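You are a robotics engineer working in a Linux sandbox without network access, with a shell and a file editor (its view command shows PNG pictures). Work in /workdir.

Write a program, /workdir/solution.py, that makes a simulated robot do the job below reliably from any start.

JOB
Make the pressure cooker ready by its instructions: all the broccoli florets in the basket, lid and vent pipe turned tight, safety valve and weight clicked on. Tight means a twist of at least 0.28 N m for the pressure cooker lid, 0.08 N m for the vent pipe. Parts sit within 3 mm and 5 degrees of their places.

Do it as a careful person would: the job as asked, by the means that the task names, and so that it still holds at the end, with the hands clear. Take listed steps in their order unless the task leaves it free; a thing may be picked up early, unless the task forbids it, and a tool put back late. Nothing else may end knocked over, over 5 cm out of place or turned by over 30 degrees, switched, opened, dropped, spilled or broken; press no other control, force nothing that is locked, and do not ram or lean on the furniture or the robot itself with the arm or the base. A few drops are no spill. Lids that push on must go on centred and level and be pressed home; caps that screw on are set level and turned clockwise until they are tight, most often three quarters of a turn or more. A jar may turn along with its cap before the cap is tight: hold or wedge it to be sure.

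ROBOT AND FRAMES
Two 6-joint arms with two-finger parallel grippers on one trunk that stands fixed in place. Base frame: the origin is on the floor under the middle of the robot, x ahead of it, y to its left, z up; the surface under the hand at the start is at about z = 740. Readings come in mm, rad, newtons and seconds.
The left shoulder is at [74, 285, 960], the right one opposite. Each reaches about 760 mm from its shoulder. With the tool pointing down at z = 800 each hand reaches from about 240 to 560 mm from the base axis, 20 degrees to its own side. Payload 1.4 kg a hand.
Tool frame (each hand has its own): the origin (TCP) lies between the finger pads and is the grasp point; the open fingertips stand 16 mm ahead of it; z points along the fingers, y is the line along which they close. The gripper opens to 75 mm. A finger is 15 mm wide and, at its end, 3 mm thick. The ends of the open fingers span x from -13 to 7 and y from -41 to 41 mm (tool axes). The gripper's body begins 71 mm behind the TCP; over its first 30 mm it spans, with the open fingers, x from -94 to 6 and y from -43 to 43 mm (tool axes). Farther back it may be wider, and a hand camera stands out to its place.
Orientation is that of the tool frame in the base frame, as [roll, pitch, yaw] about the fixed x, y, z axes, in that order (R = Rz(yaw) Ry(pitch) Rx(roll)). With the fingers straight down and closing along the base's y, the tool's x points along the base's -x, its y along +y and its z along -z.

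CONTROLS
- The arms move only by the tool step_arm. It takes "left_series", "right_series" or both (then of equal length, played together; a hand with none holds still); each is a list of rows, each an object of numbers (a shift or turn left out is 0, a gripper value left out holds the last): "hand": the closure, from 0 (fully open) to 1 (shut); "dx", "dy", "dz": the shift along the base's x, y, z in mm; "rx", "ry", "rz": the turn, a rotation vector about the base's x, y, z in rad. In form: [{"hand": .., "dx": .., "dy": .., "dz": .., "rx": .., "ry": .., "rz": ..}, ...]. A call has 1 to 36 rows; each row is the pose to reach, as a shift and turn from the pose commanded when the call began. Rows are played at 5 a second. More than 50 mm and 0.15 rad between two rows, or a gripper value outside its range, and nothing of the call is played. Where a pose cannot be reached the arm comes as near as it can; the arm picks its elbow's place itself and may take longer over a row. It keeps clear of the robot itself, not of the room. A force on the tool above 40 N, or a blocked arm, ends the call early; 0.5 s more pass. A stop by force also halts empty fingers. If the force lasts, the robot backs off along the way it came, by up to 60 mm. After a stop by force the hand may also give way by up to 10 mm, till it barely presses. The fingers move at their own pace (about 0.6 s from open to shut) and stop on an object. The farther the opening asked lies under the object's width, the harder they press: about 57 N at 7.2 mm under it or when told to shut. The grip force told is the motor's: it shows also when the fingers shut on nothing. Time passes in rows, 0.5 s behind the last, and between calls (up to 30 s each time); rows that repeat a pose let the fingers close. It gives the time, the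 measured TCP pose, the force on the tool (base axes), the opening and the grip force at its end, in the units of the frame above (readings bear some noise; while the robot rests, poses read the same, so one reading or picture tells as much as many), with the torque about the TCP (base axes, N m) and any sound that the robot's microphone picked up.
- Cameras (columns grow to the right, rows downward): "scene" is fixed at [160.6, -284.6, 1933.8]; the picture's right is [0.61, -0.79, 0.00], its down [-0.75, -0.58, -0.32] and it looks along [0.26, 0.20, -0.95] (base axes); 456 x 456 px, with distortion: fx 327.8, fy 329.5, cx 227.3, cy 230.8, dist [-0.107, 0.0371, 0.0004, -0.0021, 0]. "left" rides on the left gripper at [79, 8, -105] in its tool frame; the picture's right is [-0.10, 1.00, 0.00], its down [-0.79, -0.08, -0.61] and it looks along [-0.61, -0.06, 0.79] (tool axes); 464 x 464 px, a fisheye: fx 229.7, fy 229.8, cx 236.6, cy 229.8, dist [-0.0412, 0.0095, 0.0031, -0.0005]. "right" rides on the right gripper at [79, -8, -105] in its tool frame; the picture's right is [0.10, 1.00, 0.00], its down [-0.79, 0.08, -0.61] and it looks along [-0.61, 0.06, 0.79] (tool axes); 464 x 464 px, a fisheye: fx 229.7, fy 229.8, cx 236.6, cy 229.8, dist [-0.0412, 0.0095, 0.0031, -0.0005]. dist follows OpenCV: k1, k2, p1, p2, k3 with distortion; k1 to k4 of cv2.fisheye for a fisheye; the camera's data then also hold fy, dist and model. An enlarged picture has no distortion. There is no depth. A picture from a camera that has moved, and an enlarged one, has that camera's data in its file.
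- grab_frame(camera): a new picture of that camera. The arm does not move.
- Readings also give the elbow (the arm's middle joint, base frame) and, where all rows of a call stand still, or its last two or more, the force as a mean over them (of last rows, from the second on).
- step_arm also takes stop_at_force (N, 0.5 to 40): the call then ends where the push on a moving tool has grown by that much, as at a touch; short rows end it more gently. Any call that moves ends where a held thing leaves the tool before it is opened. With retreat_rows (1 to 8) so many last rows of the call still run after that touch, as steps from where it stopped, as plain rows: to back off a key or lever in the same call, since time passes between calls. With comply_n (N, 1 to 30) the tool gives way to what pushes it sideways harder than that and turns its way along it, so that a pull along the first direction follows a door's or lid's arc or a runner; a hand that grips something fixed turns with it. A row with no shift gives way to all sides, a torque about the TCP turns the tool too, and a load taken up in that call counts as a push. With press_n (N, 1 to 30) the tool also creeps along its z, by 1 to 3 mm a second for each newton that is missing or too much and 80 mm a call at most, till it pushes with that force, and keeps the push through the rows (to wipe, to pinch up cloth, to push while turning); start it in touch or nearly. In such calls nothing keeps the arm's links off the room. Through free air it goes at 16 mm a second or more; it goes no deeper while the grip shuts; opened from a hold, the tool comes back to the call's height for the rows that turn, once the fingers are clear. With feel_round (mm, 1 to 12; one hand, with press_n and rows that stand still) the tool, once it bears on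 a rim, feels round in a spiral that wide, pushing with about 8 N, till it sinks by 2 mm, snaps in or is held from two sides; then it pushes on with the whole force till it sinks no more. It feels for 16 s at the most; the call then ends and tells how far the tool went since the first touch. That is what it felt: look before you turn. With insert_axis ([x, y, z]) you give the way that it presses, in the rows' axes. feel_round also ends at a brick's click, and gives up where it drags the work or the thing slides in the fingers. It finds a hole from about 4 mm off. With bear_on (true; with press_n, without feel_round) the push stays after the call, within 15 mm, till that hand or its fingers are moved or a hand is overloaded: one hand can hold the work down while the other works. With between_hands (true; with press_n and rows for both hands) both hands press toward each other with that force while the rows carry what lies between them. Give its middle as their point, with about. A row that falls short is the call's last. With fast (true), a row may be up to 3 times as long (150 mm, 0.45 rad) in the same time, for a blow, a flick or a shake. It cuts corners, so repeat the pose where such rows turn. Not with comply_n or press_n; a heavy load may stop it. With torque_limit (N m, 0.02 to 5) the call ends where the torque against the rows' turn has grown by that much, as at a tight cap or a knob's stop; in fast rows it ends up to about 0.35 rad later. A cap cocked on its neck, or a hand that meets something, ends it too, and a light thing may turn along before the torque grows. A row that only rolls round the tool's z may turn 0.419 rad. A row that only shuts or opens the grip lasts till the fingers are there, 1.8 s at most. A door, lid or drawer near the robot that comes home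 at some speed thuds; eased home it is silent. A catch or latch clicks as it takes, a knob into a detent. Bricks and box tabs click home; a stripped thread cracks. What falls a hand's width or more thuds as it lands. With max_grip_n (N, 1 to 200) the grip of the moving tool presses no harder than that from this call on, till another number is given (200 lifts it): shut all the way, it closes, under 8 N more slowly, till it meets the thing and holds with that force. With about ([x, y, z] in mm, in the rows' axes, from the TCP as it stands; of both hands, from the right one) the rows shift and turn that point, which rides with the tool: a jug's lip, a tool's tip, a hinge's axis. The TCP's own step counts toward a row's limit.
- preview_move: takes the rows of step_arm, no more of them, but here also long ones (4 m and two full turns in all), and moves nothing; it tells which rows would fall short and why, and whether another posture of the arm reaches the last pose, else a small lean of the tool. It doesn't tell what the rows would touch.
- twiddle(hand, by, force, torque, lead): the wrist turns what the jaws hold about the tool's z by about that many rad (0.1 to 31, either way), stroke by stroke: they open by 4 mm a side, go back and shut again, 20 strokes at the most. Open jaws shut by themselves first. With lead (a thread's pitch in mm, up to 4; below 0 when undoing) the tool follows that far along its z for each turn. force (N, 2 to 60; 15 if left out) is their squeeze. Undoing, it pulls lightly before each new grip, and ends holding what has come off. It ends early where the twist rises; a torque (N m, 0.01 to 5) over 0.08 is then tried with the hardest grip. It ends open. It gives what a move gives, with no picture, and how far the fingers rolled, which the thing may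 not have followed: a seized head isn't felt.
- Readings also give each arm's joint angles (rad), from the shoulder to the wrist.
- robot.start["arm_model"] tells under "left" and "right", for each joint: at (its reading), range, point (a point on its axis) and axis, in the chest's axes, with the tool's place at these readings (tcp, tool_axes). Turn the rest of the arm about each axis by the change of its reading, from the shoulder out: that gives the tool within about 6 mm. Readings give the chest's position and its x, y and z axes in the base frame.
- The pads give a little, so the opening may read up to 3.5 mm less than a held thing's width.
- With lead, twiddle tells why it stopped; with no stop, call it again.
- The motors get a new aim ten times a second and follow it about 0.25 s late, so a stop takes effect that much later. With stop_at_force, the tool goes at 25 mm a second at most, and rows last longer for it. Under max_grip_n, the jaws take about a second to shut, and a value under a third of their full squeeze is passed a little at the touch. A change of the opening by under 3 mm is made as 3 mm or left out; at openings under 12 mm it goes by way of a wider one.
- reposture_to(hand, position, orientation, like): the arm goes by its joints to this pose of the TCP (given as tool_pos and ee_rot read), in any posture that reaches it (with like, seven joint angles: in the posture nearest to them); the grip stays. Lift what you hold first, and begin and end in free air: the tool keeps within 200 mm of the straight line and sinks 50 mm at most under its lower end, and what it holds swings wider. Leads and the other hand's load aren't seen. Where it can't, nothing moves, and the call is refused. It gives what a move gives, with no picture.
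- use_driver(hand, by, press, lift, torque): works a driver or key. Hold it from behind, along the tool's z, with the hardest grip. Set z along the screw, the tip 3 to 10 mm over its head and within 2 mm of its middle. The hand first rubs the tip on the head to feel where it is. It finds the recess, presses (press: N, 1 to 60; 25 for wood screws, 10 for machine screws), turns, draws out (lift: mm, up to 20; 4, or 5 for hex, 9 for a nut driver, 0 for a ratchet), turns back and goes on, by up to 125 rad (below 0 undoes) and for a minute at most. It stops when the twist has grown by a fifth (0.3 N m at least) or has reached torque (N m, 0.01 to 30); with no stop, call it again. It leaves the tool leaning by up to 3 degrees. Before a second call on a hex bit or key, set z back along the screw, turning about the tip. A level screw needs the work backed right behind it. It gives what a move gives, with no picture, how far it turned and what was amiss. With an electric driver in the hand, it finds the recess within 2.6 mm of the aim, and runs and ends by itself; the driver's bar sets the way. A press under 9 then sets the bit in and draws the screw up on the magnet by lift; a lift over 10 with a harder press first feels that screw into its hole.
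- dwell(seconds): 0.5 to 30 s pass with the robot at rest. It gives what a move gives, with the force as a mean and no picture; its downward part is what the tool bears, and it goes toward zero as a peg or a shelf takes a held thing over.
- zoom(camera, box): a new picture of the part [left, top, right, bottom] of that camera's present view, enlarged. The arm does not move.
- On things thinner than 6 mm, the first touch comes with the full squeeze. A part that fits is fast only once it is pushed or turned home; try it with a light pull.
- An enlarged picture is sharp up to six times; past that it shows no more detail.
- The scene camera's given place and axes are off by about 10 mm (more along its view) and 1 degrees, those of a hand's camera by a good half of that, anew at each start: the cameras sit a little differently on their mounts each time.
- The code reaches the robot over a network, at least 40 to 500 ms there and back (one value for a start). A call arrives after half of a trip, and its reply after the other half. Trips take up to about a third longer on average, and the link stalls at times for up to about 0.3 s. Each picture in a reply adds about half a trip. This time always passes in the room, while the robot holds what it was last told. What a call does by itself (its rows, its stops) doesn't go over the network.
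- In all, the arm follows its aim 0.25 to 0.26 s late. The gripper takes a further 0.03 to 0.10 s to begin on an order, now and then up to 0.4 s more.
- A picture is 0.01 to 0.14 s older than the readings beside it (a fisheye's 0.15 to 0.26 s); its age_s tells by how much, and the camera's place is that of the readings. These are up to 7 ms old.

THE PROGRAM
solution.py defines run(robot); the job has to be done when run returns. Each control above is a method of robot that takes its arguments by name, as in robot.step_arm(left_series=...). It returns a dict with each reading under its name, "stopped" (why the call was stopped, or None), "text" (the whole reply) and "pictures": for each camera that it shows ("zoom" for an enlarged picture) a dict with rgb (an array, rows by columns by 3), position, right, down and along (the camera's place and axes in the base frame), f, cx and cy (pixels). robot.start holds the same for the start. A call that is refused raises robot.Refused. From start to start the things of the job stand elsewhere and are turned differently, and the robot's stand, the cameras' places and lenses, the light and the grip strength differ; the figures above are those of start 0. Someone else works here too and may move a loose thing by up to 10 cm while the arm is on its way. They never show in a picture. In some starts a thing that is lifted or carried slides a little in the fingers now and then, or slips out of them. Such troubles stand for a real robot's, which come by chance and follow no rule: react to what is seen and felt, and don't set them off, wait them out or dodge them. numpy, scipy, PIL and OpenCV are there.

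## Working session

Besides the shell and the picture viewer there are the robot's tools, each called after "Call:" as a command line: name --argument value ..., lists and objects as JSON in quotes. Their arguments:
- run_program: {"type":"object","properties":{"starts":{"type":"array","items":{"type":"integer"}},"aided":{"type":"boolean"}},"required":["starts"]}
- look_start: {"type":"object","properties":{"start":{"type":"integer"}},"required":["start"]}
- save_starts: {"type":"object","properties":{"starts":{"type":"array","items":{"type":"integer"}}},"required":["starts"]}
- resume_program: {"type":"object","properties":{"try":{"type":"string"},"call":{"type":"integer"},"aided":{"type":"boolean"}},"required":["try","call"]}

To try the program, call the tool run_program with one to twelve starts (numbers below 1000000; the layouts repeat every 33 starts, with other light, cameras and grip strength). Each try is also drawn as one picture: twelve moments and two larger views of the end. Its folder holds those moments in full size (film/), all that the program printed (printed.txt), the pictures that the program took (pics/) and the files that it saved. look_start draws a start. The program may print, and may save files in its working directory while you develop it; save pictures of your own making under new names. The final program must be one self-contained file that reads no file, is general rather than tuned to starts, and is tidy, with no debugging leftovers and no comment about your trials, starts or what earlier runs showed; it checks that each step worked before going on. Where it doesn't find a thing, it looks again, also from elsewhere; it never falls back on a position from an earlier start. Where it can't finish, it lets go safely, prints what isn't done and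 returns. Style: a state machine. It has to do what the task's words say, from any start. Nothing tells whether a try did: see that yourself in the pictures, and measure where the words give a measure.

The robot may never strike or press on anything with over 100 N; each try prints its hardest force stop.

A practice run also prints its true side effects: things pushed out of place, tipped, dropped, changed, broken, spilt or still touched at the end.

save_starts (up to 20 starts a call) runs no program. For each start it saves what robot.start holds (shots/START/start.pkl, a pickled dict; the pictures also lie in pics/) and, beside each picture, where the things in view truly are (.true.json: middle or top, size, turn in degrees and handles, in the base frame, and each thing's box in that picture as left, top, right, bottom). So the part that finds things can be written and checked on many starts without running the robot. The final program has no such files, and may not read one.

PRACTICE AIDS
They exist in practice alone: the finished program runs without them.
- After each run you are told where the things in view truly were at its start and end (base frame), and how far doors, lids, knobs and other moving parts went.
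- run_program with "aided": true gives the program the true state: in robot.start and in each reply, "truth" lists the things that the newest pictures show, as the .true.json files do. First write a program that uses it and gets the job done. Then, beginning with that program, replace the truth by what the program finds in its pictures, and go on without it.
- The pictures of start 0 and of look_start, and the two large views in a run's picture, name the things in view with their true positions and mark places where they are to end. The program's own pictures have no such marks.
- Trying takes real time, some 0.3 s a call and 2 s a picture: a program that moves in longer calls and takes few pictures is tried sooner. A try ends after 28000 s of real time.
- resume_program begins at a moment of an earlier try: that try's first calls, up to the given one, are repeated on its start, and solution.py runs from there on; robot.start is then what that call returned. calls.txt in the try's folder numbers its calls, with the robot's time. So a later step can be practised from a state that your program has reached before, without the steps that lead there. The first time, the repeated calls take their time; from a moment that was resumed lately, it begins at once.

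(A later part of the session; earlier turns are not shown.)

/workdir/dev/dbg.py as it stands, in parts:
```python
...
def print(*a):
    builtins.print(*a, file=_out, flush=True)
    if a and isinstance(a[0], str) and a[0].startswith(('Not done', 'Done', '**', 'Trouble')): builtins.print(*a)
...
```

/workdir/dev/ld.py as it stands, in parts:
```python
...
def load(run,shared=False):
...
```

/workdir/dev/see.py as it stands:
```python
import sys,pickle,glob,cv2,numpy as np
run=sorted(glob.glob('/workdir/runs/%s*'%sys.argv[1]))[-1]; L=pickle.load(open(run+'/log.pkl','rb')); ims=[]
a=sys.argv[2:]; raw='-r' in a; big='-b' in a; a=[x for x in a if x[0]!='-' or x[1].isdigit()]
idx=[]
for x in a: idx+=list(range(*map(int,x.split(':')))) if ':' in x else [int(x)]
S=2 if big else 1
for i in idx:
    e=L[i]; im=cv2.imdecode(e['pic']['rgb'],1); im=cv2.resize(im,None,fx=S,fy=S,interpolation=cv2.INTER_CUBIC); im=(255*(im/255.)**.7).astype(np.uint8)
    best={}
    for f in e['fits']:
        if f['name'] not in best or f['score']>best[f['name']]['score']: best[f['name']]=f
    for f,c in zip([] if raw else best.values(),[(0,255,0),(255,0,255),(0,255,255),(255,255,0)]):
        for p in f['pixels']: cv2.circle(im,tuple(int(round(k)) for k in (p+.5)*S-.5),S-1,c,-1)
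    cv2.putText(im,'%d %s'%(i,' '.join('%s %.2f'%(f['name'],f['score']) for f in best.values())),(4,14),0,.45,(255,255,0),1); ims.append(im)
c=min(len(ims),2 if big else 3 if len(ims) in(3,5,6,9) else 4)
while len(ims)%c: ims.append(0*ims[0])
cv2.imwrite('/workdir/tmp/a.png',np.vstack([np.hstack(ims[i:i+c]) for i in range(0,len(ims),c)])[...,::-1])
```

```bash
cd /workdir; awk '/== put_pipe/{f=1} f' runs/024_start1/debug.txt | cut -c1-190 | head -32; echo; awk '/== put_pipe/{f=1} f' runs/024_start6/debug.txt | grep -v '^   #' | cut -c1-170 | head -70
```

```text
== put_pipe call 354 cpu 23
   #87 pipe s0.19 v1.00 at [ 499.2 -407.1  742.5] tilt [0.  0.1] d [ 4.9 -3.   2.5] true [486.0, -396.0, 748.0] y150 t90 err [ 13.2 -11.1  10.5]
   #87 pipe s0.56 v1.00 at [ 505.3 -410.1  749. ] tilt [-49.4  29. ] d [-2.9  2.   0.5] true [486.0, -396.0, 748.0] y150 t90 err [ 5.5 -6.   1. ]
   plan vent pipe: right cost 17.0 lean 45 roll -16 spot (array([436.,  24., 748.]), '')
   #88 pipe s0.38 v1.00 at [ 512.  -411.1  748. ] tilt [-50.1  27.8] d [ 6.7 -0.9 -1.1] true [486.0, -396.0, 748.0] y150 t90 err [12.  -7.3 -0.1]
   #89 pipe s0.24 v1.00 at [ 512.3 -411.5  746.9] tilt [-51.1  25.9] d [ 0.3 -0.5 -1.1] true [486.0, -396.0, 748.0] y150 t90 err [12.  -8.3 -1.2]
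   #91 pipe s0.23 v1.00 at [ 495.7 -405.5  738.5] tilt [0.  0.4] d [ 2.2 -0.8 -1.5] true [486.0, -396.0, 748.0] y150 t90 err [ 9.7 -9.4  6.5]
   #91 pipe s0.57 v1.00 at [ 504.8 -410.9  748.6] tilt [-49.3  29.1] d [-2.6  1.8  0.1] true [486.0, -396.0, 748.0] y150 t90 err [ 5.  -6.8  0.5]
   plan vent pipe: right cost 17.6 lean 45 roll -16 spot (array([436.,  24., 748.]), '')
   #92 pipe s0.37 v1.00 at [ 506.7 -408.3  749.6] tilt [-48.5  30.5] d [1.9 2.6 1.1] true [486.0, -396.0, 748.0] y150 t90 err [ 7.2 -3.8  1.6]
   #93 pipe s0.10 v1.00 at [ 506.9 -410.4  748.7] tilt [-48.2  31. ] d [ 0.1 -2.1 -0.9] true [486.0, -396.0, 748.0] y150 t90 err [ 7.4 -5.7  0.7]
   #95 pipe s0.20 v1.00 at [ 499.  -408.   741.6] tilt [-0.  0.] d [ 4.8 -3.   1.6] true [486.0, -396.0, 748.0] y150 t90 err [ 13.  -11.9   9.6]
   #95 pipe s0.56 v1.00 at [ 505.  -411.   749.5] tilt [-49.4  29.1] d [-3.1  2.   1. ] true [486.0, -396.0, 748.0] y150 t90 err [ 5.2 -6.9  1.5]
   plan vent pipe: right cost 16.8 lean 45 roll -16 spot (array([436.,  24., 748.]), '')
   #96 pipe s0.40 v1.00 at [ 510.9 -410.4  748.4] tilt [-50.  28.] d [ 5.9  0.5 -1.1] true [486.0, -396.0, 748.0] y150 t90 err [10.9 -6.6  0.4]
   #97 pipe s0.24 v1.00 at [ 509.3 -410.8  747.4] tilt [-50.8  26.6] d [-1.6 -0.4 -1. ] true [486.0, -396.0, 748.0] y150 t90 err [ 9.2 -7.4 -0.7]
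   #99 pipe s0.20 v1.00 at [ 495.4 -405.4  739.2] tilt [0.1 0.3] d [ 1.5 -0.6 -0.8] true [486.0, -396.0, 748.0] y150 t90 err [ 9.4 -9.3  7.2]
   #99 pipe s0.56 v1.00 at [ 505.  -411.   748.7] tilt [-49.3  29.2] d [-2.7  1.8  0.2] true [486.0, -396.0, 748.0] y150 t90 err [ 5.2 -6.8  0.7]
   plan vent pipe: right cost 17.2 lean 45 roll -16 spot (array([436.,  24., 748.]), '')
   #100 pipe s0.39 v1.00 at [ 507.4 -409.   749.4] tilt [-48.7  30.2] d [2.4 2.  0.7] true [486.0, -396.0, 748.0] y150 t90 err [ 7.8 -4.5  1.3]
   #101 pipe s0.13 v1.00 at [ 508.4 -409.   748.5] tilt [-50.3  27.5] d [ 1.  -0.  -0.9] true [486.0, -396.0, 748.0] y150 t90 err [ 8.4 -5.3  0.6]
   #103 pipe s0.20 v1.00 at [ 498.8 -408.   742.1] tilt [0. 0.] d [ 4.8 -3.   2.1] true [486.0, -396.0, 748.0] y150 t90 err [ 12.8 -12.   10.1]
   #103 pipe s0.58 v1.00 at [ 505.2 -411.2  748.4] tilt [-49.3  29.2] d [-2.6  1.8 -0.1] true [486.0, -396.0, 748.0] y150 t90 err [ 5.4 -7.1  0.4]
   plan vent pipe: right cost 17.5 lean 45 roll -16 spot (array([436.,  24., 748.]), '')
   #104 pipe s0.39 v1.00 at [ 507.3 -409.6  748.6] tilt [-48.6  30.3] d [2.1 1.6 0.1] true [486.0, -396.0, 748.0] y150 t90 err [ 7.7 -5.1  0.5]
   #105 pipe s0.16 v1.00 at [ 508.9 -410.4  748.1] tilt [-51.4  25.4] d [ 1.6 -0.8 -0.4] true [486.0, -396.0, 748.0] y150 t90 err [ 8.5 -7.3  0.2]
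   #107 pipe s0.19 v1.00 at [ 498.8 -407.9  742.1] tilt [-0.   0.1] d [ 4.8 -3.   2.1] true [486.0, -396.0, 748.0] y150 t90 err [ 12.8 -11.8  10.1]
   #107 pipe s0.55 v1.00 at [ 505.  -411.1  748.9] tilt [-49.3  29.2] d [-2.8  1.8  0.4] true [486.0, -396.0, 748.0] y150 t90 err [ 5.3 -6.9  1. ]
   plan vent pipe: right cost 16.7 lean 45 roll -16 spot (array([436.,  24., 748.]), '')
   #108 pipe s0.37 v1.00 at [ 507.1 -408.7  749.3] tilt [-48.9  29.8] d [2.1 2.4 0.4] true [486.0, -396.0, 748.0] y150 t90 err [ 7.4 -4.3  1.3]
   #109 pipe s0.21 v1.00 at [ 504.1 -408.8  749.4] tilt [-47.9  31.4] d [-3.  -0.2  0.1] true [486.0, -396.0, 748.0] y150 t90 err [ 4.7 -4.1  1.4]
   #111 pipe s0.20 v1.00 at [ 498.4 -407.7  742.5] tilt [0.1 0.3] d [ 4.3 -2.9  2.5] true [486.0, -396.0, 748.0] y150 t90 err [ 12.4 -11.6  10.5]

== put_pipe call 437 cpu 31
   plan vent pipe: right cost 23.1 lean 40 roll 32 spot (array([382., 177., 748.]), '')
   shut 7.8 force 52.2 moved [-0.4 -0.5  0.1] F [-2.7 -1.1  2.5]
   plan vent pipe: left cost 1.0 lean 0 roll 1 spot None
   shut 7.4 force 51.8 moved [-0.4  0.1  0.2] F [-0.1 -0.3 -0.3]
   miss [ 2.7  2.2 23.6] [-0.   0.4] 0.67
   miss [-0.3  0.3 15. ] [0.2 0.6] 0.7
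   on lid [ 1.6  0.6 -2.8] z 909.0 [470.8 382.6] F [-0.6 -0.4  5.2] T [-120.   80.  -30.] roll -91 open 7.4
   sits vent pipe [ 1.2 -0.   6.8] 0.6767279376157127 0.67
   shut 7.8 force 51.9 moved [ 0.2 -0.4 -0.9] F [1.1 1.  1.1]
   twisted 207.94835210011263 225.0 207.94835210011263
   shut 7.4 force 52.0 moved [-1.  -0.7 -0.6] F [1.3 1.1 0.6]
   twisted 208.20796749529052 225.0 416.15631959540315
   shut 7.4 force 52.0 moved [ 0.1 -0.5 -0.4] F [-0.2 -0.3 -0.9]
   twisted 207.44126521860179 225.0 623.5975848140049
   shut 7.4 force 52.0 moved [-0.3  0.3 -0.5] F [-0.5  0.1 -0.1]
   twisted 207.80926084118587 225.0 831.4068456551908
   shut 7.4 force 51.6 moved [-0.2  0.   0. ] F [ 1.4 -0.6  0.8]
   twisted 207.6546686763194 225.0 1039.0615143315101
   shut 7.4 force 51.9 moved [-0.4 -0.1  0.1] F [-0.7 -0.6  1.4]
   !! stopped left stopped in row 7 (left hand): the torque grew by the amount asked; the commanded pose is now the measured one
   twisted 29.505195458589835 225.0 1068.5667097900998
   !! stopped left stopped in row 5 (left hand): the torque grew by the amount asked; the commanded pose is now the measured one
   again 30.536508677302482
   lid [  0.    0.  104.9] 0.5843026089067932 -139.28859704065525
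   sits vent pipe [-0.  -0.3  0. ] 0.020785709397205015 0.03
   sits vent pipe [ 0.1 -0.4 -0.1] 0.03883391965112038 0.02
   sits vent pipe [-0.9 -0.8  0.2] 0.09996228402205438 0.03
Trouble: the vent pipe is not screwed down.
== recover call 576 cpu 42
   lid [  0.    0.  104.6] 0.7764214484138099 39.711465672550766
== put_pipe call 578 cpu 42
   sits vent pipe [-0.6 -0.6  1.2] 0.33720755507885747 0.57
   shut 7.4 force 52.1 moved [-0.9  0.8 -0.7] F [-1.8 -1.1  1.1]
   !! stopped left stopped in row 5 (left hand): the torque grew by the amount asked; the commanded pose is now the measured one
   twisted 5.557135187223054 230.0 1075.1551581960355
   !! stopped left stopped in row 5 (left hand): the torque grew by the amount asked; the commanded pose is now the measured one
   again 6.016124106494992
   lid [  0.   0. 105.] 0.6625404115826509 -139.28864641011626
   sits vent pipe [ 0.1  0.3 -0. ] 0.028642219431668024 0.03
   sits vent pipe [ 0.  -0.1 -0. ] 0.012868976077410835 0.02
   sits vent pipe [-0.1 -0.1  0.1] 0.01498554851566639 0.03
Trouble: the vent pipe is not screwed down.
== recover call 606 cpu 44
   lid [  0.    0.  104.6] 0.6736541794126085 -139.28885178585517
== put_pipe call 608 cpu 44
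   sits vent pipe [ 0.2 -0.4  3.5] 0.08477747784153122 0.04
   sits vent pipe [0.2 0.3 2.8] 0.03792551128610299 0.02
   sits vent pipe [ 0.2 -0.3  2.7] 0.05145800720411953 0.05
Trouble: the vent pipe is not where it was.
== recover call 621 cpu 45
   lid [  0.    0.  104.7] 0.7293018409050295 -139.28861251193584
== put_pipe call 623 cpu 45
   sits vent pipe [ 0.2 -0.8  3.1] 0.06538609814334966 0.05
   sits vent pipe [ 0.2 -0.5  1.3] 0.04706402171468218 0.02
   sits vent pipe [ 0.2 -0.6  2.6] 0.04591399012428196 0.05
Trouble: the vent pipe is not where it was.
== finish call 636 cpu 47
Not done: vent pipe turned tight, safety valve clicked on, weight clicked on
```

```bash
cd /workdir && python3 - <<'E'
import subprocess,cv2,numpy as np,pickle
L=pickle.load(open('runs/024_start6/log.pkl','rb'))
k=[i for i,e in enumerate(L) if 560<e['call']<580]; print([(i,L[i]['call'],len(L[i]['fits'])) for i in k])
ims=[]
for r,i in (('024_start1',87),('024_start1',88),('024_start1',89),('024_start1',90),('024_start6',k[0]),('024_start6',k[-1])):
    subprocess.run(['python3','dev/see.py',r,str(i)]); ims.append(cv2.imread('tmp/a.png'))
cv2.imwrite('tmp/a.png',np.vstack([np.hstack(ims[:3]),np.hstack(ims[3:])]))
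E
```

```text
[(138, 567, 1), (139, 569, 1), (140, 570, 3), (141, 572, 1), (142, 573, 3), (143, 575, 1), (144, 576, 3), (145, 578, 1)]
```

View /workdir/tmp/a.png

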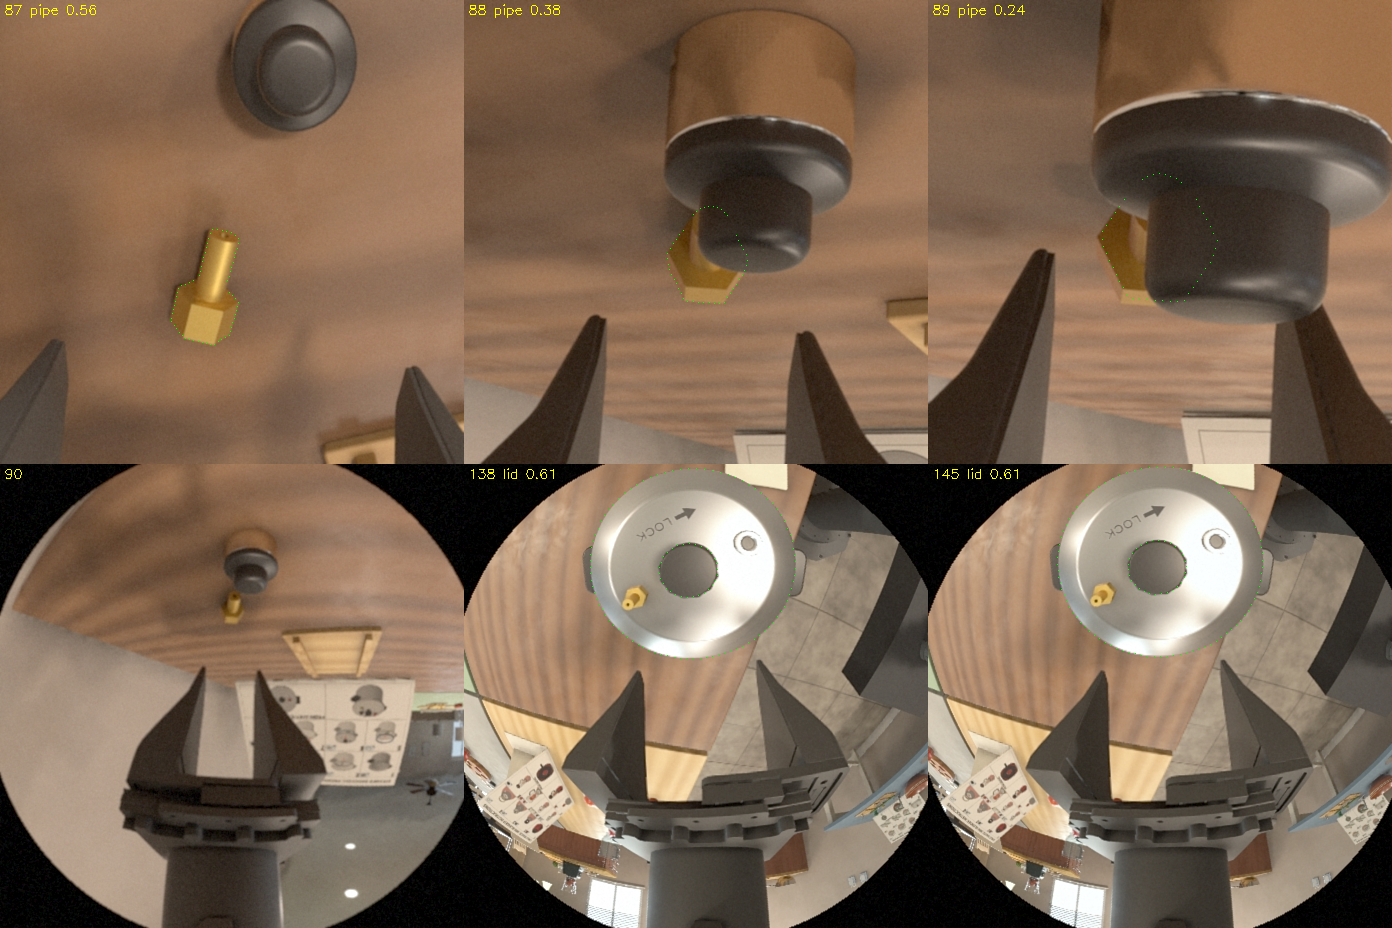

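```bash
cd /workdir && grep -v -E '^   #[0-9]+ (pot|trivet|basket|lid|far_lid)' runs/024_start4/debug.txt | cut -c1-170 | head -80; awk '/== put_pipe/{f=1} f' runs/024_start5/debug.txt | cut -c1-190 | grep -B12 'missed the vent' | tail -22
```

```text
== look_around call 0 cpu 0
== draw_lid call 32 cpu 10
== clear_way call 32 cpu 10
   way [382. 294.] 322.15587841912804 ['trivet']
   plan trivet: left cost 8.0 lean 4 roll -13 spot (array([373., 564., 740.]), '')
   shut 3.5 force 58.4 moved [-0.8  0.2  0.6] F [-0.6  1.3  2.6]
== slide_pot call 52 cpu 11
   shut 15.4 force 57.8 moved [-1.8 -0.4 -0.8] F [-3.5  2.  -1. ]
   lag [-11.7   0.6  -0. ] [ 3.7 -0.7  0.5]
   lag [-3.  -0.4 -1.4] [ 4.7 -1.4  1.7]
   lag [-5.1  0.1 -1.3] [-1.1 -0.9  4.3]
== put_trivet call 69 cpu 12
   plan trivet: left cost 1.8 lean 10 roll -0 spot None
   shut 3.5 force 58.1 moved [-0.2 -0.3  0.2] F [-1.7 -1.   1.6]
   seated trivet [-1.8  0.5  2.8] 0.36705376919213945
   shut 3.2 force 57.7 moved [-0.   1.1 -0. ] F [ 0.1 -1.1  0.7]
   seated trivet [-0.7 -0.1  2.7] 0.729208675028999
== put_basket call 102 cpu 13
   plan basket: left cost 4.3 lean 30 roll 4 spot None
   shut 17.0 force 58.2 moved [0.  0.9 1. ] F [-1.2  1.5 -1.1]
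   #38 seated_basket s0.84 v1.00 at [385.3 297.8 771. ] tilt [ 0.7 -0. ] d [-6.2  0.1  0.4] 
   seated basket [-1.4 -0.5 30.4] 1.306225860375664
== put_florets call 128 cpu 14
   #39 floret (array([355., -38., 748.]), -88) ([345.0, -25.0, 768.0], -79.0, 0, array([-13.4,  -9.5,  20. ]))
   plan floret: left cost 0.6 lean 0 roll -36 spot None
   #40 floret (array([354.2, -38.2, 748. ]), -87) ([345.0, -25.0, 768.0], -79.0, 0, array([-13.7,  -8.4,  20. ]))
   #41 floret (array([354.2, -38.3, 748. ]), -87) ([345.0, -25.0, 768.0], -79.0, 0, array([-13.8,  -8.5,  20. ]))
   shut 44.5 force 6.6 moved [ 0.5 -0.9  1. ] F [-0.2 -1.2  0. ]
   greens 1060
== put_florets call 157 cpu 15
   #45 floret (array([348.9, 134.7, 748. ]), -4) ([330.0, 135.0, 768.0], 0.0, 0, array([-18.9,  -1. ,  20. ]))
   plan floret: left cost 8.7 lean 0 roll 5 spot None
   #46 floret (array([349.2, 134. , 748. ]), -3) ([330.0, 135.0, 768.0], 0.0, 0, array([-19.3,   0.1,  20. ]))
   #47 floret (array([350. , 132.9, 748. ]), -4) ([330.0, 135.0, 768.0], 0.0, 0, array([-20.1,   0.7,  20. ]))
   shut 40.3 force 5.1 moved [ 0.3 -0.  -0.9] F [-0.8 -0.2  0.4]
   !! stopped left stopped in row 4 (left hand): the held thing left the tool; the commanded pose is now the measured one
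Trouble: the floret did not get to its seat.
== recover call 185 cpu 15
   shut 21.8 force 3.2 moved [-1.3  0.   0.1] F [-0.9  0.1  1.2]
== put_florets call 190 cpu 15
   greens 2104
== put_florets call 192 cpu 15
   #53 floret (array([276.3,  65.8, 740. ]), -154) ([276.0, 70.0, 764.0], 196.0, 14, array([-1.6, -3.9, 24. ]))
   plan floret: left cost 11.2 lean 0 roll -98 spot None
   #54 floret (array([273.4,  66.9, 740. ]), -164) ([276.0, 70.0, 764.0], 196.0, 14, array([-3.3, -2.2, 24. ]))
   #55 floret (array([272.,  66., 740.]), -165) ([276.0, 70.0, 764.0], 196.0, 14, array([-4.9, -2.8, 24. ]))
   ~~ ["left hand out of reach, approached as far as the arm can: row 3 (row 3: the arm would meet the robot's body; short by 7.0 mm and 0.0 rad)"]
   ~~ ["left hand out of reach, approached as far as the arm can: row 1 (row 1: the arm would meet the robot's body; short by 3.0 mm and 0.0 rad)"]
   ~~ ["left hand out of reach, approached as far as the arm can: row 1 (row 1: the arm would meet the robot's body; short by 4.0 mm and 0.0 rad)"]
   ~~ ["left hand out of reach, approached as far as the arm can: row 1 (row 1: the arm would meet the robot's body; short by 6.0 mm and 0.0 rad)"]
Trouble: the fingers missed the floret.
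== recover call 208 cpu 16
== put_florets call 212 cpu 16
   plan floret: left cost 10.2 lean 0 roll -89 spot None
   #57 floret (array([273.1,  66.3, 740. ]), -164) ([276.0, 70.0, 764.0], 196.0, 14, array([-3.8, -2.8, 24. ]))
   ~~ ["left hand out of reach, approached as far as the arm can: row 3 (row 3: the arm would meet the robot's body; short by 4.0 mm and 0.0 rad)"]
   ~~ ["left hand out of reach, approached as far as the arm can: row 1 (row 1: the arm would meet the robot's body; short by 4.0 mm and 0.0 rad)"]
   ~~ ["left hand out of reach, approached as far as the arm can: row 1 (row 1: the arm would meet the robot's body; short by 4.0 mm and 0.0 rad)"]
   #58 floret (array([273.2,  66.8, 740. ]), -164) ([276.0, 70.0, 764.0], 196.0, 14, array([-3.6, -2.3, 24. ]))
   ~~ ["left hand out of reach, approached as far as the arm can: row 1 (row 1: the arm would meet the robot's body; short by 4.0 mm and 0.0 rad)"]
   ~~ ["left hand out of reach, approached as far as the arm can: row 1 (row 1: the arm would meet the robot's body; short by 4.0 mm and 0.0 rad)"]
   ~~ ["left hand out of reach, approached as far as the arm can: row 1 (row 1: the arm would meet the robot's body; short by 4.0 mm and 0.0 rad)"]
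Trouble: the fingers missed the floret.
== recover call 223 cpu 16
== put_florets call 225 cpu 16
   plan floret: left cost 17.1 lean 0 roll 57 spot (array([328., 510., 740.]), '')
   #60 floret (array([274.4,  66.4, 740. ]), -153) ([276.0, 70.0, 764.0], 196.0, 14, array([-3. , -2.5, 24. ]))
   #61 floret (array([275.6,  66.6, 740. ]), -139) ([276.0, 70.0, 764.0], 196.0, 14, array([-2.5, -2.3, 24. ]))
   shut 41.3 force 8.0 moved [-0.2 -0.5 -0.5] F [0.4 0.4 0.1]
   plan floret: left cost 8.9 lean 0 roll -91 spot None
   #62 floret (array([328.6, 514.2, 740. ]), -106) ([322.0, 524.0, 761.0], 255.0, 0, array([-7.5, -9.1, 21. ]))
   plan floret: left cost 16.8 lean 0 roll 31 spot (array([328., 510., 740.]), '')
   #63 floret (array([328.9, 513.9, 740. ]), -92) ([322.0, 524.0, 761.0], 255.0, 0, array([-9.9, -7.2, 21. ]))
   #64 floret (array([329.6, 515.2, 740. ]), -84) ([322.0, 524.0, 761.0], 255.0, 0, array([-9.5, -6.6, 21. ]))
   shut 42.9 force 7.3 moved [ 0.1 -0.3 -0.3] F [-1.3 -0.8  0.4]
   plan floret: left cost 8.9 lean 0 roll -91 spot None
   #65 floret (array([326.8, 509. , 740. ]), -103) ([320.0, 519.0, 761.0], 259.0, 0, array([-8.2, -8.8, 21. ]))
   plan floret: left cost 16.9 lean 0 roll 35 spot (array([328., 510., 740.]), '')
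   #66 floret (array([327. , 508.4, 740. ]), -91) ([320.0, 519.0, 761.0], 259.0, 0, array([-10.4,  -7.2,  21. ]))
   #67 floret (array([328.4, 509.5, 740. ]), -77) ([320.0, 519.0, 761.0], 259.0, 0, array([-11.1,  -6.2,  21. ]))
== recover call 333 cpu 27
   shut 0.0 force 45.1 moved [-0.1  0.   0.1] F [-0.3  0.2 -0.2]
   #86 lid s0.66 v1.00 at [423.4 287.2 844.7] tilt [-0.2 -0.3] d [-0.4 -1.5 -0.2] true [430.0, 287.0, 874.0] y137 t0 err [-6.7  0.1 -0.3]
   lid [  0.   0. 106.] 0.3531458525771842 137.40761990984498
== put_pipe call 339 cpu 27
   #87 pipe s0.00 v1.00 at [338.8  21.2 748. ] tilt [0. 0.] d [0. 0. 0.] true [309.0, 49.0, 755.0] y-157 t102 err [ 29.8 -27.8   9. ]
   #89 pipe s0.23 v1.00 at [312.2  46.6 748.7] tilt [ 0. -0.] d [ 3.8 -1.7  0.7] true [309.0, 49.0, 755.0] y-157 t102 err [ 3.2 -2.4  9.7]
   #89 pipe s0.50 v1.00 at [315.7  37.7 757.8] tilt [-33.8  46.3] d [-0.8  3.1  1.3] true [309.0, 49.0, 755.0] y-157 t102 err [-2.7  1.6  2.8]
   plan vent pipe: left cost 15.0 lean 45 roll -8 spot (array([319., -12., 748.]), '')
   #90 pipe s0.54 v1.00 at [310.   39.  760.1] tilt [-29.7  49. ] d [-5.7  1.3  2.3] true [309.0, 49.0, 755.0] y-157 t102 err [-7.3  3.7  5.1]
   #91 pipe s0.49 v1.00 at [309.5  41.6 760.5] tilt [-29.1  49.3] d [-0.5  2.6  0.4] true [309.0, 49.0, 755.0] y-157 t102 err [-7.6  6.4  5.4]
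   shut 0.0 force 42.9 moved [ 0.  -0.1  0.1] F [-0.4  0.3 -0.8]
Trouble: the fingers missed the vent pipe.
```

```bash
cd /workdir && wc -l dev/src/*.py && ls runs | tail -20
```

```text
    20 dev/src/00_head.py
   115 dev/src/10_geom.py
   113 dev/src/20_kin.py
    94 dev/src/30_view.py
   191 dev/src/35_fit.py
    90 dev/src/40_parts.py
   346 dev/src/45_things.py
   230 dev/src/50_arm.py
    54 dev/src/55_calib.py
   205 dev/src/57_search.py
   139 dev/src/60_plan.py
   285 dev/src/70_bench.py
   493 dev/src/80_job.py
  2375 total
017_start8
018_start11
019_start11
020_start1
020_start11
020_start2
020_start6
021_start11
021_start2
022_start11
022_start2
022_start33
022_start8
023_start8
024_start1
024_start3
024_start4
024_start41
024_start5
024_start6
```

```bash
cd /workdir && cat dev/src/00_head.py dev/src/10_geom.py dev/src/20_kin.py dev/src/30_view.py
```

```text
"""Assemble the pressure cooker by its instruction card, as a state machine.

The arms' readings are some degrees off, so every fine move is steered by the hand camera:
models of the parts are fitted to its pictures and the hand moves relative to what it sees.
Lengths are in mm, angles in rad, poses are 4 x 4 matrices in the base frame.
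"""
import collections
import contextlib
import copy
import functools
import re

import cv2
import numpy as np
from scipy import ndimage
from scipy.spatial.transform import Rotation

rad = np.radians
TABLE = 740.0
UP = np.array([0.0, 0.0, 1.0])


# ---------------------------------------------------------------- geometry

class Trouble(Exception):
    """A step did not work out."""


def norm(v):
    return float(np.linalg.norm(v))


def unit(v):
    v = np.asarray(v, float)
    return v / (np.linalg.norm(v, axis=-1, keepdims=True) + 1e-12)


def wrap(angle):
    return (angle + np.pi) % (2 * np.pi) - np.pi


def heading(v):
    return float(np.arctan2(v[1], v[0]))


def toward(angle):
    return np.array([np.cos(angle), np.sin(angle), 0.0])


def turn(vector):
    return cv2.Rodrigues(np.asarray(vector, float))[0]


def turn_vector(matrix):
    return Rotation.from_matrix(matrix).as_rotvec()


def turn_onto(a, b):
    """The shortest turn that takes direction a to direction b."""
    axis = np.cross(a, b)
    return turn(unit(axis) * np.arctan2(norm(axis), np.dot(a, b)))


def pose(place, axes=None):
    result = np.eye(4)
    result[:3, 3] = place
    if axes is not None:
        result[:3, :3] = axes
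    return result


def inverse(frame):
    return pose(-frame[:3, :3].T @ frame[:3, 3], frame[:3, :3].T)


def spun(frame, angles):
    """The frame turned about its own z by each of the angles."""
    return frame @ np.array([pose(np.zeros(3), turn(angle * UP)) for angle in angles])


def apply(frame, points):
    return np.asarray(points, float) @ frame[:3, :3].T + frame[:3, 3]


def shifted(frame, shift):
    return pose(frame[:3, 3] + shift, frame[:3, :3])


def raised(frame, height):
    return pose(height * UP) @ frame


def backed(tool, distance):
    return tool @ pose(-distance * UP)


def turned(frame, matrix, about=None):
    """The frame turned by a matrix in the base's axes, about a point or its own origin."""
    about = frame[:3, 3] if about is None else about
    return pose(about + matrix @ (frame[:3, 3] - about), matrix @ frame[:3, :3])


def blend(a, b, share):
    matrix = turn(share * turn_vector(b[:3, :3] @ a[:3, :3].T))
    return pose(a[:3, 3] + share * (b[:3, 3] - a[:3, 3]), matrix @ a[:3, :3])


def gap(a, b):
    """Distance and angle between two poses."""
    return norm(a[:3, 3] - b[:3, 3]), norm(turn_vector(a[:3, :3] @ b[:3, :3].T))


def levelled(frame, axis=UP):
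    """The frame with its z turned onto the axis."""
    return turned(frame, turn_onto(frame[:3, 2], axis))


def tilt_of(frame):
    return float(np.arccos(np.clip(frame[2, 2], -1, 1)))


def flat_distance(a, b):
    return norm(np.subtract(a[:2], b[:2]))


def tool_axes(yaw, lean=0.0, lean_to=None):
    """Fingers down with the camera looking toward yaw, then leaning to point toward lean_to."""
    lean_to = yaw if lean_to is None else lean_to
    return turn(lean * toward(lean_to - np.pi / 2)) @ turn(yaw * UP) @ np.diag([-1.0, 1.0, -1.0])


def circle(radius, height=0.0, count=24, centre=(0.0, 0.0)):
    angle = np.arange(count) * 2 * np.pi / count
    return np.stack([centre[0] + radius * np.cos(angle), centre[1] + radius * np.sin(angle),
                     np.full(count, float(height))], 1)


# ---------------------------------------------------------------- the arm's reach and the hand's shape

UPPER_ARM, FOREARM, FOREARM_BEND, SHOULDER_OUT = 264.0, 252.2, 0.240, 20.0
WRIST_DROP, HAND_LENGTH, HAND_CRANK = 73.9, 166.4, 45.0
FINGERTIP = 16.0
FULL_OPENING = 75.0
FOREARM_BALLS = np.tile([52.0, 0.0], (6, 1))


class Reach:
    """Where one arm can put its tool. A posture is azimuth, radius, height, pitch, side lean and roll."""

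    def __init__(self, foot):
        self.foot = np.array(foot, float)

    def distance(self, place):
        return flat_distance(place, self.foot)

    def bearing(self, place):
        return heading(np.subtract(place[:2], self.foot[:2]))

    def posture(self, tools):
        cross = tools[..., :3, :] @ [-HAND_CRANK, 0, -HAND_LENGTH, 1] - self.foot
        azimuth = np.arctan2(cross[..., 1], cross[..., 0])
        cos, sin = np.cos(azimuth), np.sin(azimuth)
        x, z = [(cos * tools[..., 0, k] + sin * tools[..., 1, k], cos * tools[..., 1, k] - sin * tools[..., 0, k],
                 tools[..., 2, k]) for k in (0, 2)]
        pitch, side = np.arctan2(z[0], -z[2]), np.arcsin(np.clip(z[1], -1, 1))
        ahead, over = np.cos(pitch) * x[0] + np.sin(pitch) * x[2], np.cos(pitch) * x[2] - np.sin(pitch) * x[0]
        roll = np.arctan2(-np.cos(side) * x[1] - np.sin(side) * over, -ahead)
        return np.array([azimuth, np.hypot(cross[..., 0], cross[..., 1]), cross[..., 2], pitch, side, roll])

    def tool(self, posture):
        azimuth, radius, height, pitch, side, roll = posture
        axes = turn(azimuth * UP) @ turn([0, -pitch, 0]) @ turn([side, 0, 0]) @ tool_axes(roll)
        cross = self.foot + radius * toward(azimuth) + height * UP
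        return pose(cross + axes @ [HAND_CRANK, 0, HAND_LENGTH], axes)

    @staticmethod
    def fold(radius, height, pitch):
        """The wrist's place out from and over the shoulder, the upper arm's angle and the elbow's bend."""
        out = radius - WRIST_DROP * np.sin(pitch) - SHOULDER_OUT
        up = height + WRIST_DROP * np.cos(pitch)
        cosine = (out ** 2 + up ** 2 - UPPER_ARM ** 2 - FOREARM ** 2) / (2 * UPPER_ARM * FOREARM)
        bend = np.arccos(np.clip(cosine, -1, 1))
        shoulder = np.arctan2(out, up) - np.arctan2(FOREARM * np.sin(bend), UPPER_ARM + FOREARM * np.cos(bend))
        return out, up, shoulder, bend

    def joints(self, tool):
        """A point on each joint's axis, and the axis."""
        azimuth, radius, height, pitch, _, _ = self.posture(tool)
        out, up, shoulder, _ = self.fold(radius, height, pitch)
        ahead, across = toward(azimuth), toward(azimuth + np.pi / 2)
        root = self.foot + SHOULDER_OUT * ahead
        cross = self.foot + radius * ahead + height * UP
        return [(self.foot, UP), (root, across),
                (root + UPPER_ARM * (np.sin(shoulder) * ahead + np.cos(shoulder) * UP), across),
                (root + out * ahead + up * UP, across),
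                (cross, np.cos(pitch) * ahead + np.sin(pitch) * UP), (cross, tool[:3, 2])]

    def forearm(self, tools):
        """The middles of the balls that fill the forearm, from the wrist to the elbow."""
        azimuth, radius, height, pitch, _, _ = self.posture(tools)[..., None]
        out, up, shoulder, _ = self.fold(radius, height, pitch)
        shares = np.linspace(0, 1, len(FOREARM_BALLS))
        out = SHOULDER_OUT + out + shares * (UPPER_ARM * np.sin(shoulder) - out)
        up = up + shares * (UPPER_ARM * np.cos(shoulder) - up)
        return self.foot + np.stack([out * np.cos(azimuth), out * np.sin(azimuth), up], -1)

    def slack(self, tools):
        """How far the poses are inside the arm's limits, in mm (a hundredth of a rad counts as one)."""
        _, radius, height, pitch, side, roll = self.posture(tools)
        out, up, shoulder, bend = self.fold(radius, height, pitch)
        elbow = bend + FOREARM_BEND
        wrist = np.pi - pitch - shoulder - elbow
        joints = np.min([2.95 - elbow, shoulder + 0.6, 1.51 - abs(wrist), 1.35 - abs(side), 1.96 - abs(roll)], 0)
        return np.min([UPPER_ARM + FOREARM - 7 - np.hypot(out, up), out - 110, 100 * joints], 0)


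def hand_shape(opening):
    """Balls (x, y, z, radius, allowance) in the tool frame that fill the fingers, the gripper's body and the camera.

    The allowance counts as clearance: the fingertips are placed better than the rest and have to come close.
    """
    balls = []
    for side in (-1, 1):
        for x, z, thick, radius in ((-2, 13, 3, 3), (2, 2, 5, 4), (-9, 2, 5, 4), (0, -16, 12, 6), (-17, -16, 10, 6),
                                    (-2, -38, 22, 9), (-38, -38, 16, 8), (-8, -60, 34, 10), (-45, -60, 30, 10),
                                    (-66, -56, 16, 8), (-86, -70, 20, 9)):
            balls.append((x, side * (opening / 2 + max(thick - radius, radius / 2)), z, radius))
        balls += [(x, side * 32, -88, 13) for x in (-6, -44, -82)]
    balls += [(-44, 0, -120, 32), (-44, 0, -166, 34), (-90, 0, -180, 40), (-44, 0, -230, 45)]
    balls += [(x, 0, -135 + 0.16 * (x + 16), 8) for x in (0, 20, 40, 60)] + [(88, 0, -116, 26)]
    balls = np.array(balls, float)
    return np.column_stack([balls, np.clip(0.15 * (balls[:, 2] + 30), 0, 6)])


def fingertips(opening):
    """The foremost corners of the fingers in the tool frame."""
    return np.array([(x, side * (opening / 2 + 1), z) for x, z in ((6.8, 16.8), (-4.6, 16.7), (-19, 0)) for side in (-1, 1)])


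def hand_blocks(opening):
    """Convex blocks in the tool frame that cover what the hand camera sees of its own hand."""
    tip = [(7, 0, 17), (8, 2, 15), (8.5, 6.5, -13.5), (8.5, 0, -13.5), (-5, 0, 17), (-19, 0, 0), (-31, 0, -13.5)]
    root = [(8.5, 6.5, -13.5), (8.5, 0, -13.5), (-31, 0, -13.5), (9.5, 22.5, -52), (10, 26, -68), (10, 0, -68),
            (-44, 0, -29.5), (-90, 0, -68), (-90, 20, -68)]
    blocks = [(np.array(block) + [0, opening / 2, 0]) * [1, side, 1] for block in (tip, root) for side in (-1, 1)]
    for xs, ys, zs in (((-94, 10), (-50, 50), (-105, -60)), ((-76, -10), (-34, 34), (-190, -100))):
        blocks.append(np.array([(x, y, z) for x in xs for y in ys for z in zs], float))
    return blocks


# ---------------------------------------------------------------- pictures

class View:
    """One picture of a hand camera, with the camera's and the tool's pose at that moment."""

    def __init__(self, picture, arm):
        self.rgb = np.asarray(picture["rgb"])
        self.size = self.rgb.shape[0]
        self.focal = np.array([picture["f"], picture.get("fy", picture["f"])], float)
        self.centre = np.array([picture["cx"], picture["cy"]], float)
        self.fisheye = np.array(picture["dist"], float) if picture.get("model") == "fisheye" else None
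        self.arm, self.reading, self.opening = arm, arm.reading, arm.opening
        self.aim()

    def aim(self):
        """Take the poses from the arm's present calibration."""
        self.tool = self.arm.actual(self.reading)
        self.camera = self.arm.camera(self.tool)
        self.eye = self.camera[:3, 3]

    def spread(self, angle):
        square = angle * angle
        k = self.fisheye
        return 1 + square * (k[0] + square * (k[1] + square * (k[2] + square * k[3])))

    def project(self, points):
        local = (np.asarray(points, float) - self.eye) @ self.camera[:3, :3]
        if self.fisheye is None:
            flat = local[..., :2] / np.maximum(local[..., 2:], 1.0)
        else:
            off = np.linalg.norm(local[..., :2], axis=-1, keepdims=True) + 1e-9
            angle = np.arctan2(off, local[..., 2:])
            flat = local[..., :2] / off * angle * self.spread(angle)
        return flat * self.focal + self.centre

    def rays(self, pixels):
        flat = (np.asarray(pixels, float) - self.centre) / self.focal
        if self.fisheye is None:
            local = np.concatenate([flat, np.ones_like(flat[..., :1])], -1)
        else:
            off = np.linalg.norm(flat, axis=-1, keepdims=True) + 1e-9
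            angle = off
            for _ in range(6):
                angle = off / self.spread(angle)
            local = np.concatenate([flat / off * np.sin(angle), np.cos(angle)], -1)
        return unit(local) @ self.camera[:3, :3].T

    def on_level(self, pixels, height):
        rays = self.rays(pixels)
        return self.eye + rays * (height - self.eye[2]) / np.minimum(rays[..., 2:], -1e-3)

    def sample(self, image, pixels):
        pixels = np.asarray(pixels, np.float32)
        flat = pixels.reshape(-1, pixels.shape[-2], 2)
        values = cv2.remap(image, flat[..., 0], flat[..., 1], cv2.INTER_LINEAR, borderMode=cv2.BORDER_REPLICATE)
        return values.reshape(pixels.shape[:-1] + image.shape[2:])

    def logs(self, blur):
        return np.log(cv2.GaussianBlur(self.rgb.astype(np.float32), (0, 0), blur) + 8)

    def covered(self, bodies):
        """The pixels that convex bodies, given by their corners, take up."""
        mask = np.zeros((self.size, self.size), np.uint8)
        for corners in bodies:
            pixels = np.clip(self.project(corners), -20000, 20000)
            cv2.fillConvexPoly(mask, cv2.convexHull(np.round(pixels).astype(np.int32)), 1)
        return mask > 0

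    def past(self, *things):
        """The same picture without the parts that those things hide."""
        view = copy.copy(self)
        view.clear = self.clear * ~self.covered([body for thing in things for body in thing.solids()])
        return view

    def clear(self):
        """1 where the picture shows the room, 0 on the hand itself and outside the lens's circle."""
        shares = np.linspace(0, 1, 5)[:, None, None, None]
        blocks = [(block[:, None] + shares * (block - block[:, None])).reshape(-1, 3) for block in hand_blocks(self.opening)]
        mask = (~self.covered([apply(self.tool, block) for block in blocks])).astype(np.uint8)
        if self.fisheye is not None:
            rows, columns = np.indices(mask.shape)
            mask[np.hypot(columns - self.centre[0], rows - self.centre[1]) > 1.03 * self.focal[0]] = 0
        return cv2.erode(mask, np.ones((5, 5), np.uint8), borderType=cv2.BORDER_CONSTANT, borderValue=0)

    def shows(self, pixels):
        columns, rows = np.moveaxis(np.clip(np.round(pixels), 0, self.size - 1).astype(int), -1, 0)
        return self.clear[rows, columns] > 0

    def sharp(self):
        return self.logs(0.7 if self.focal[0] < 500 else 1.1)
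```

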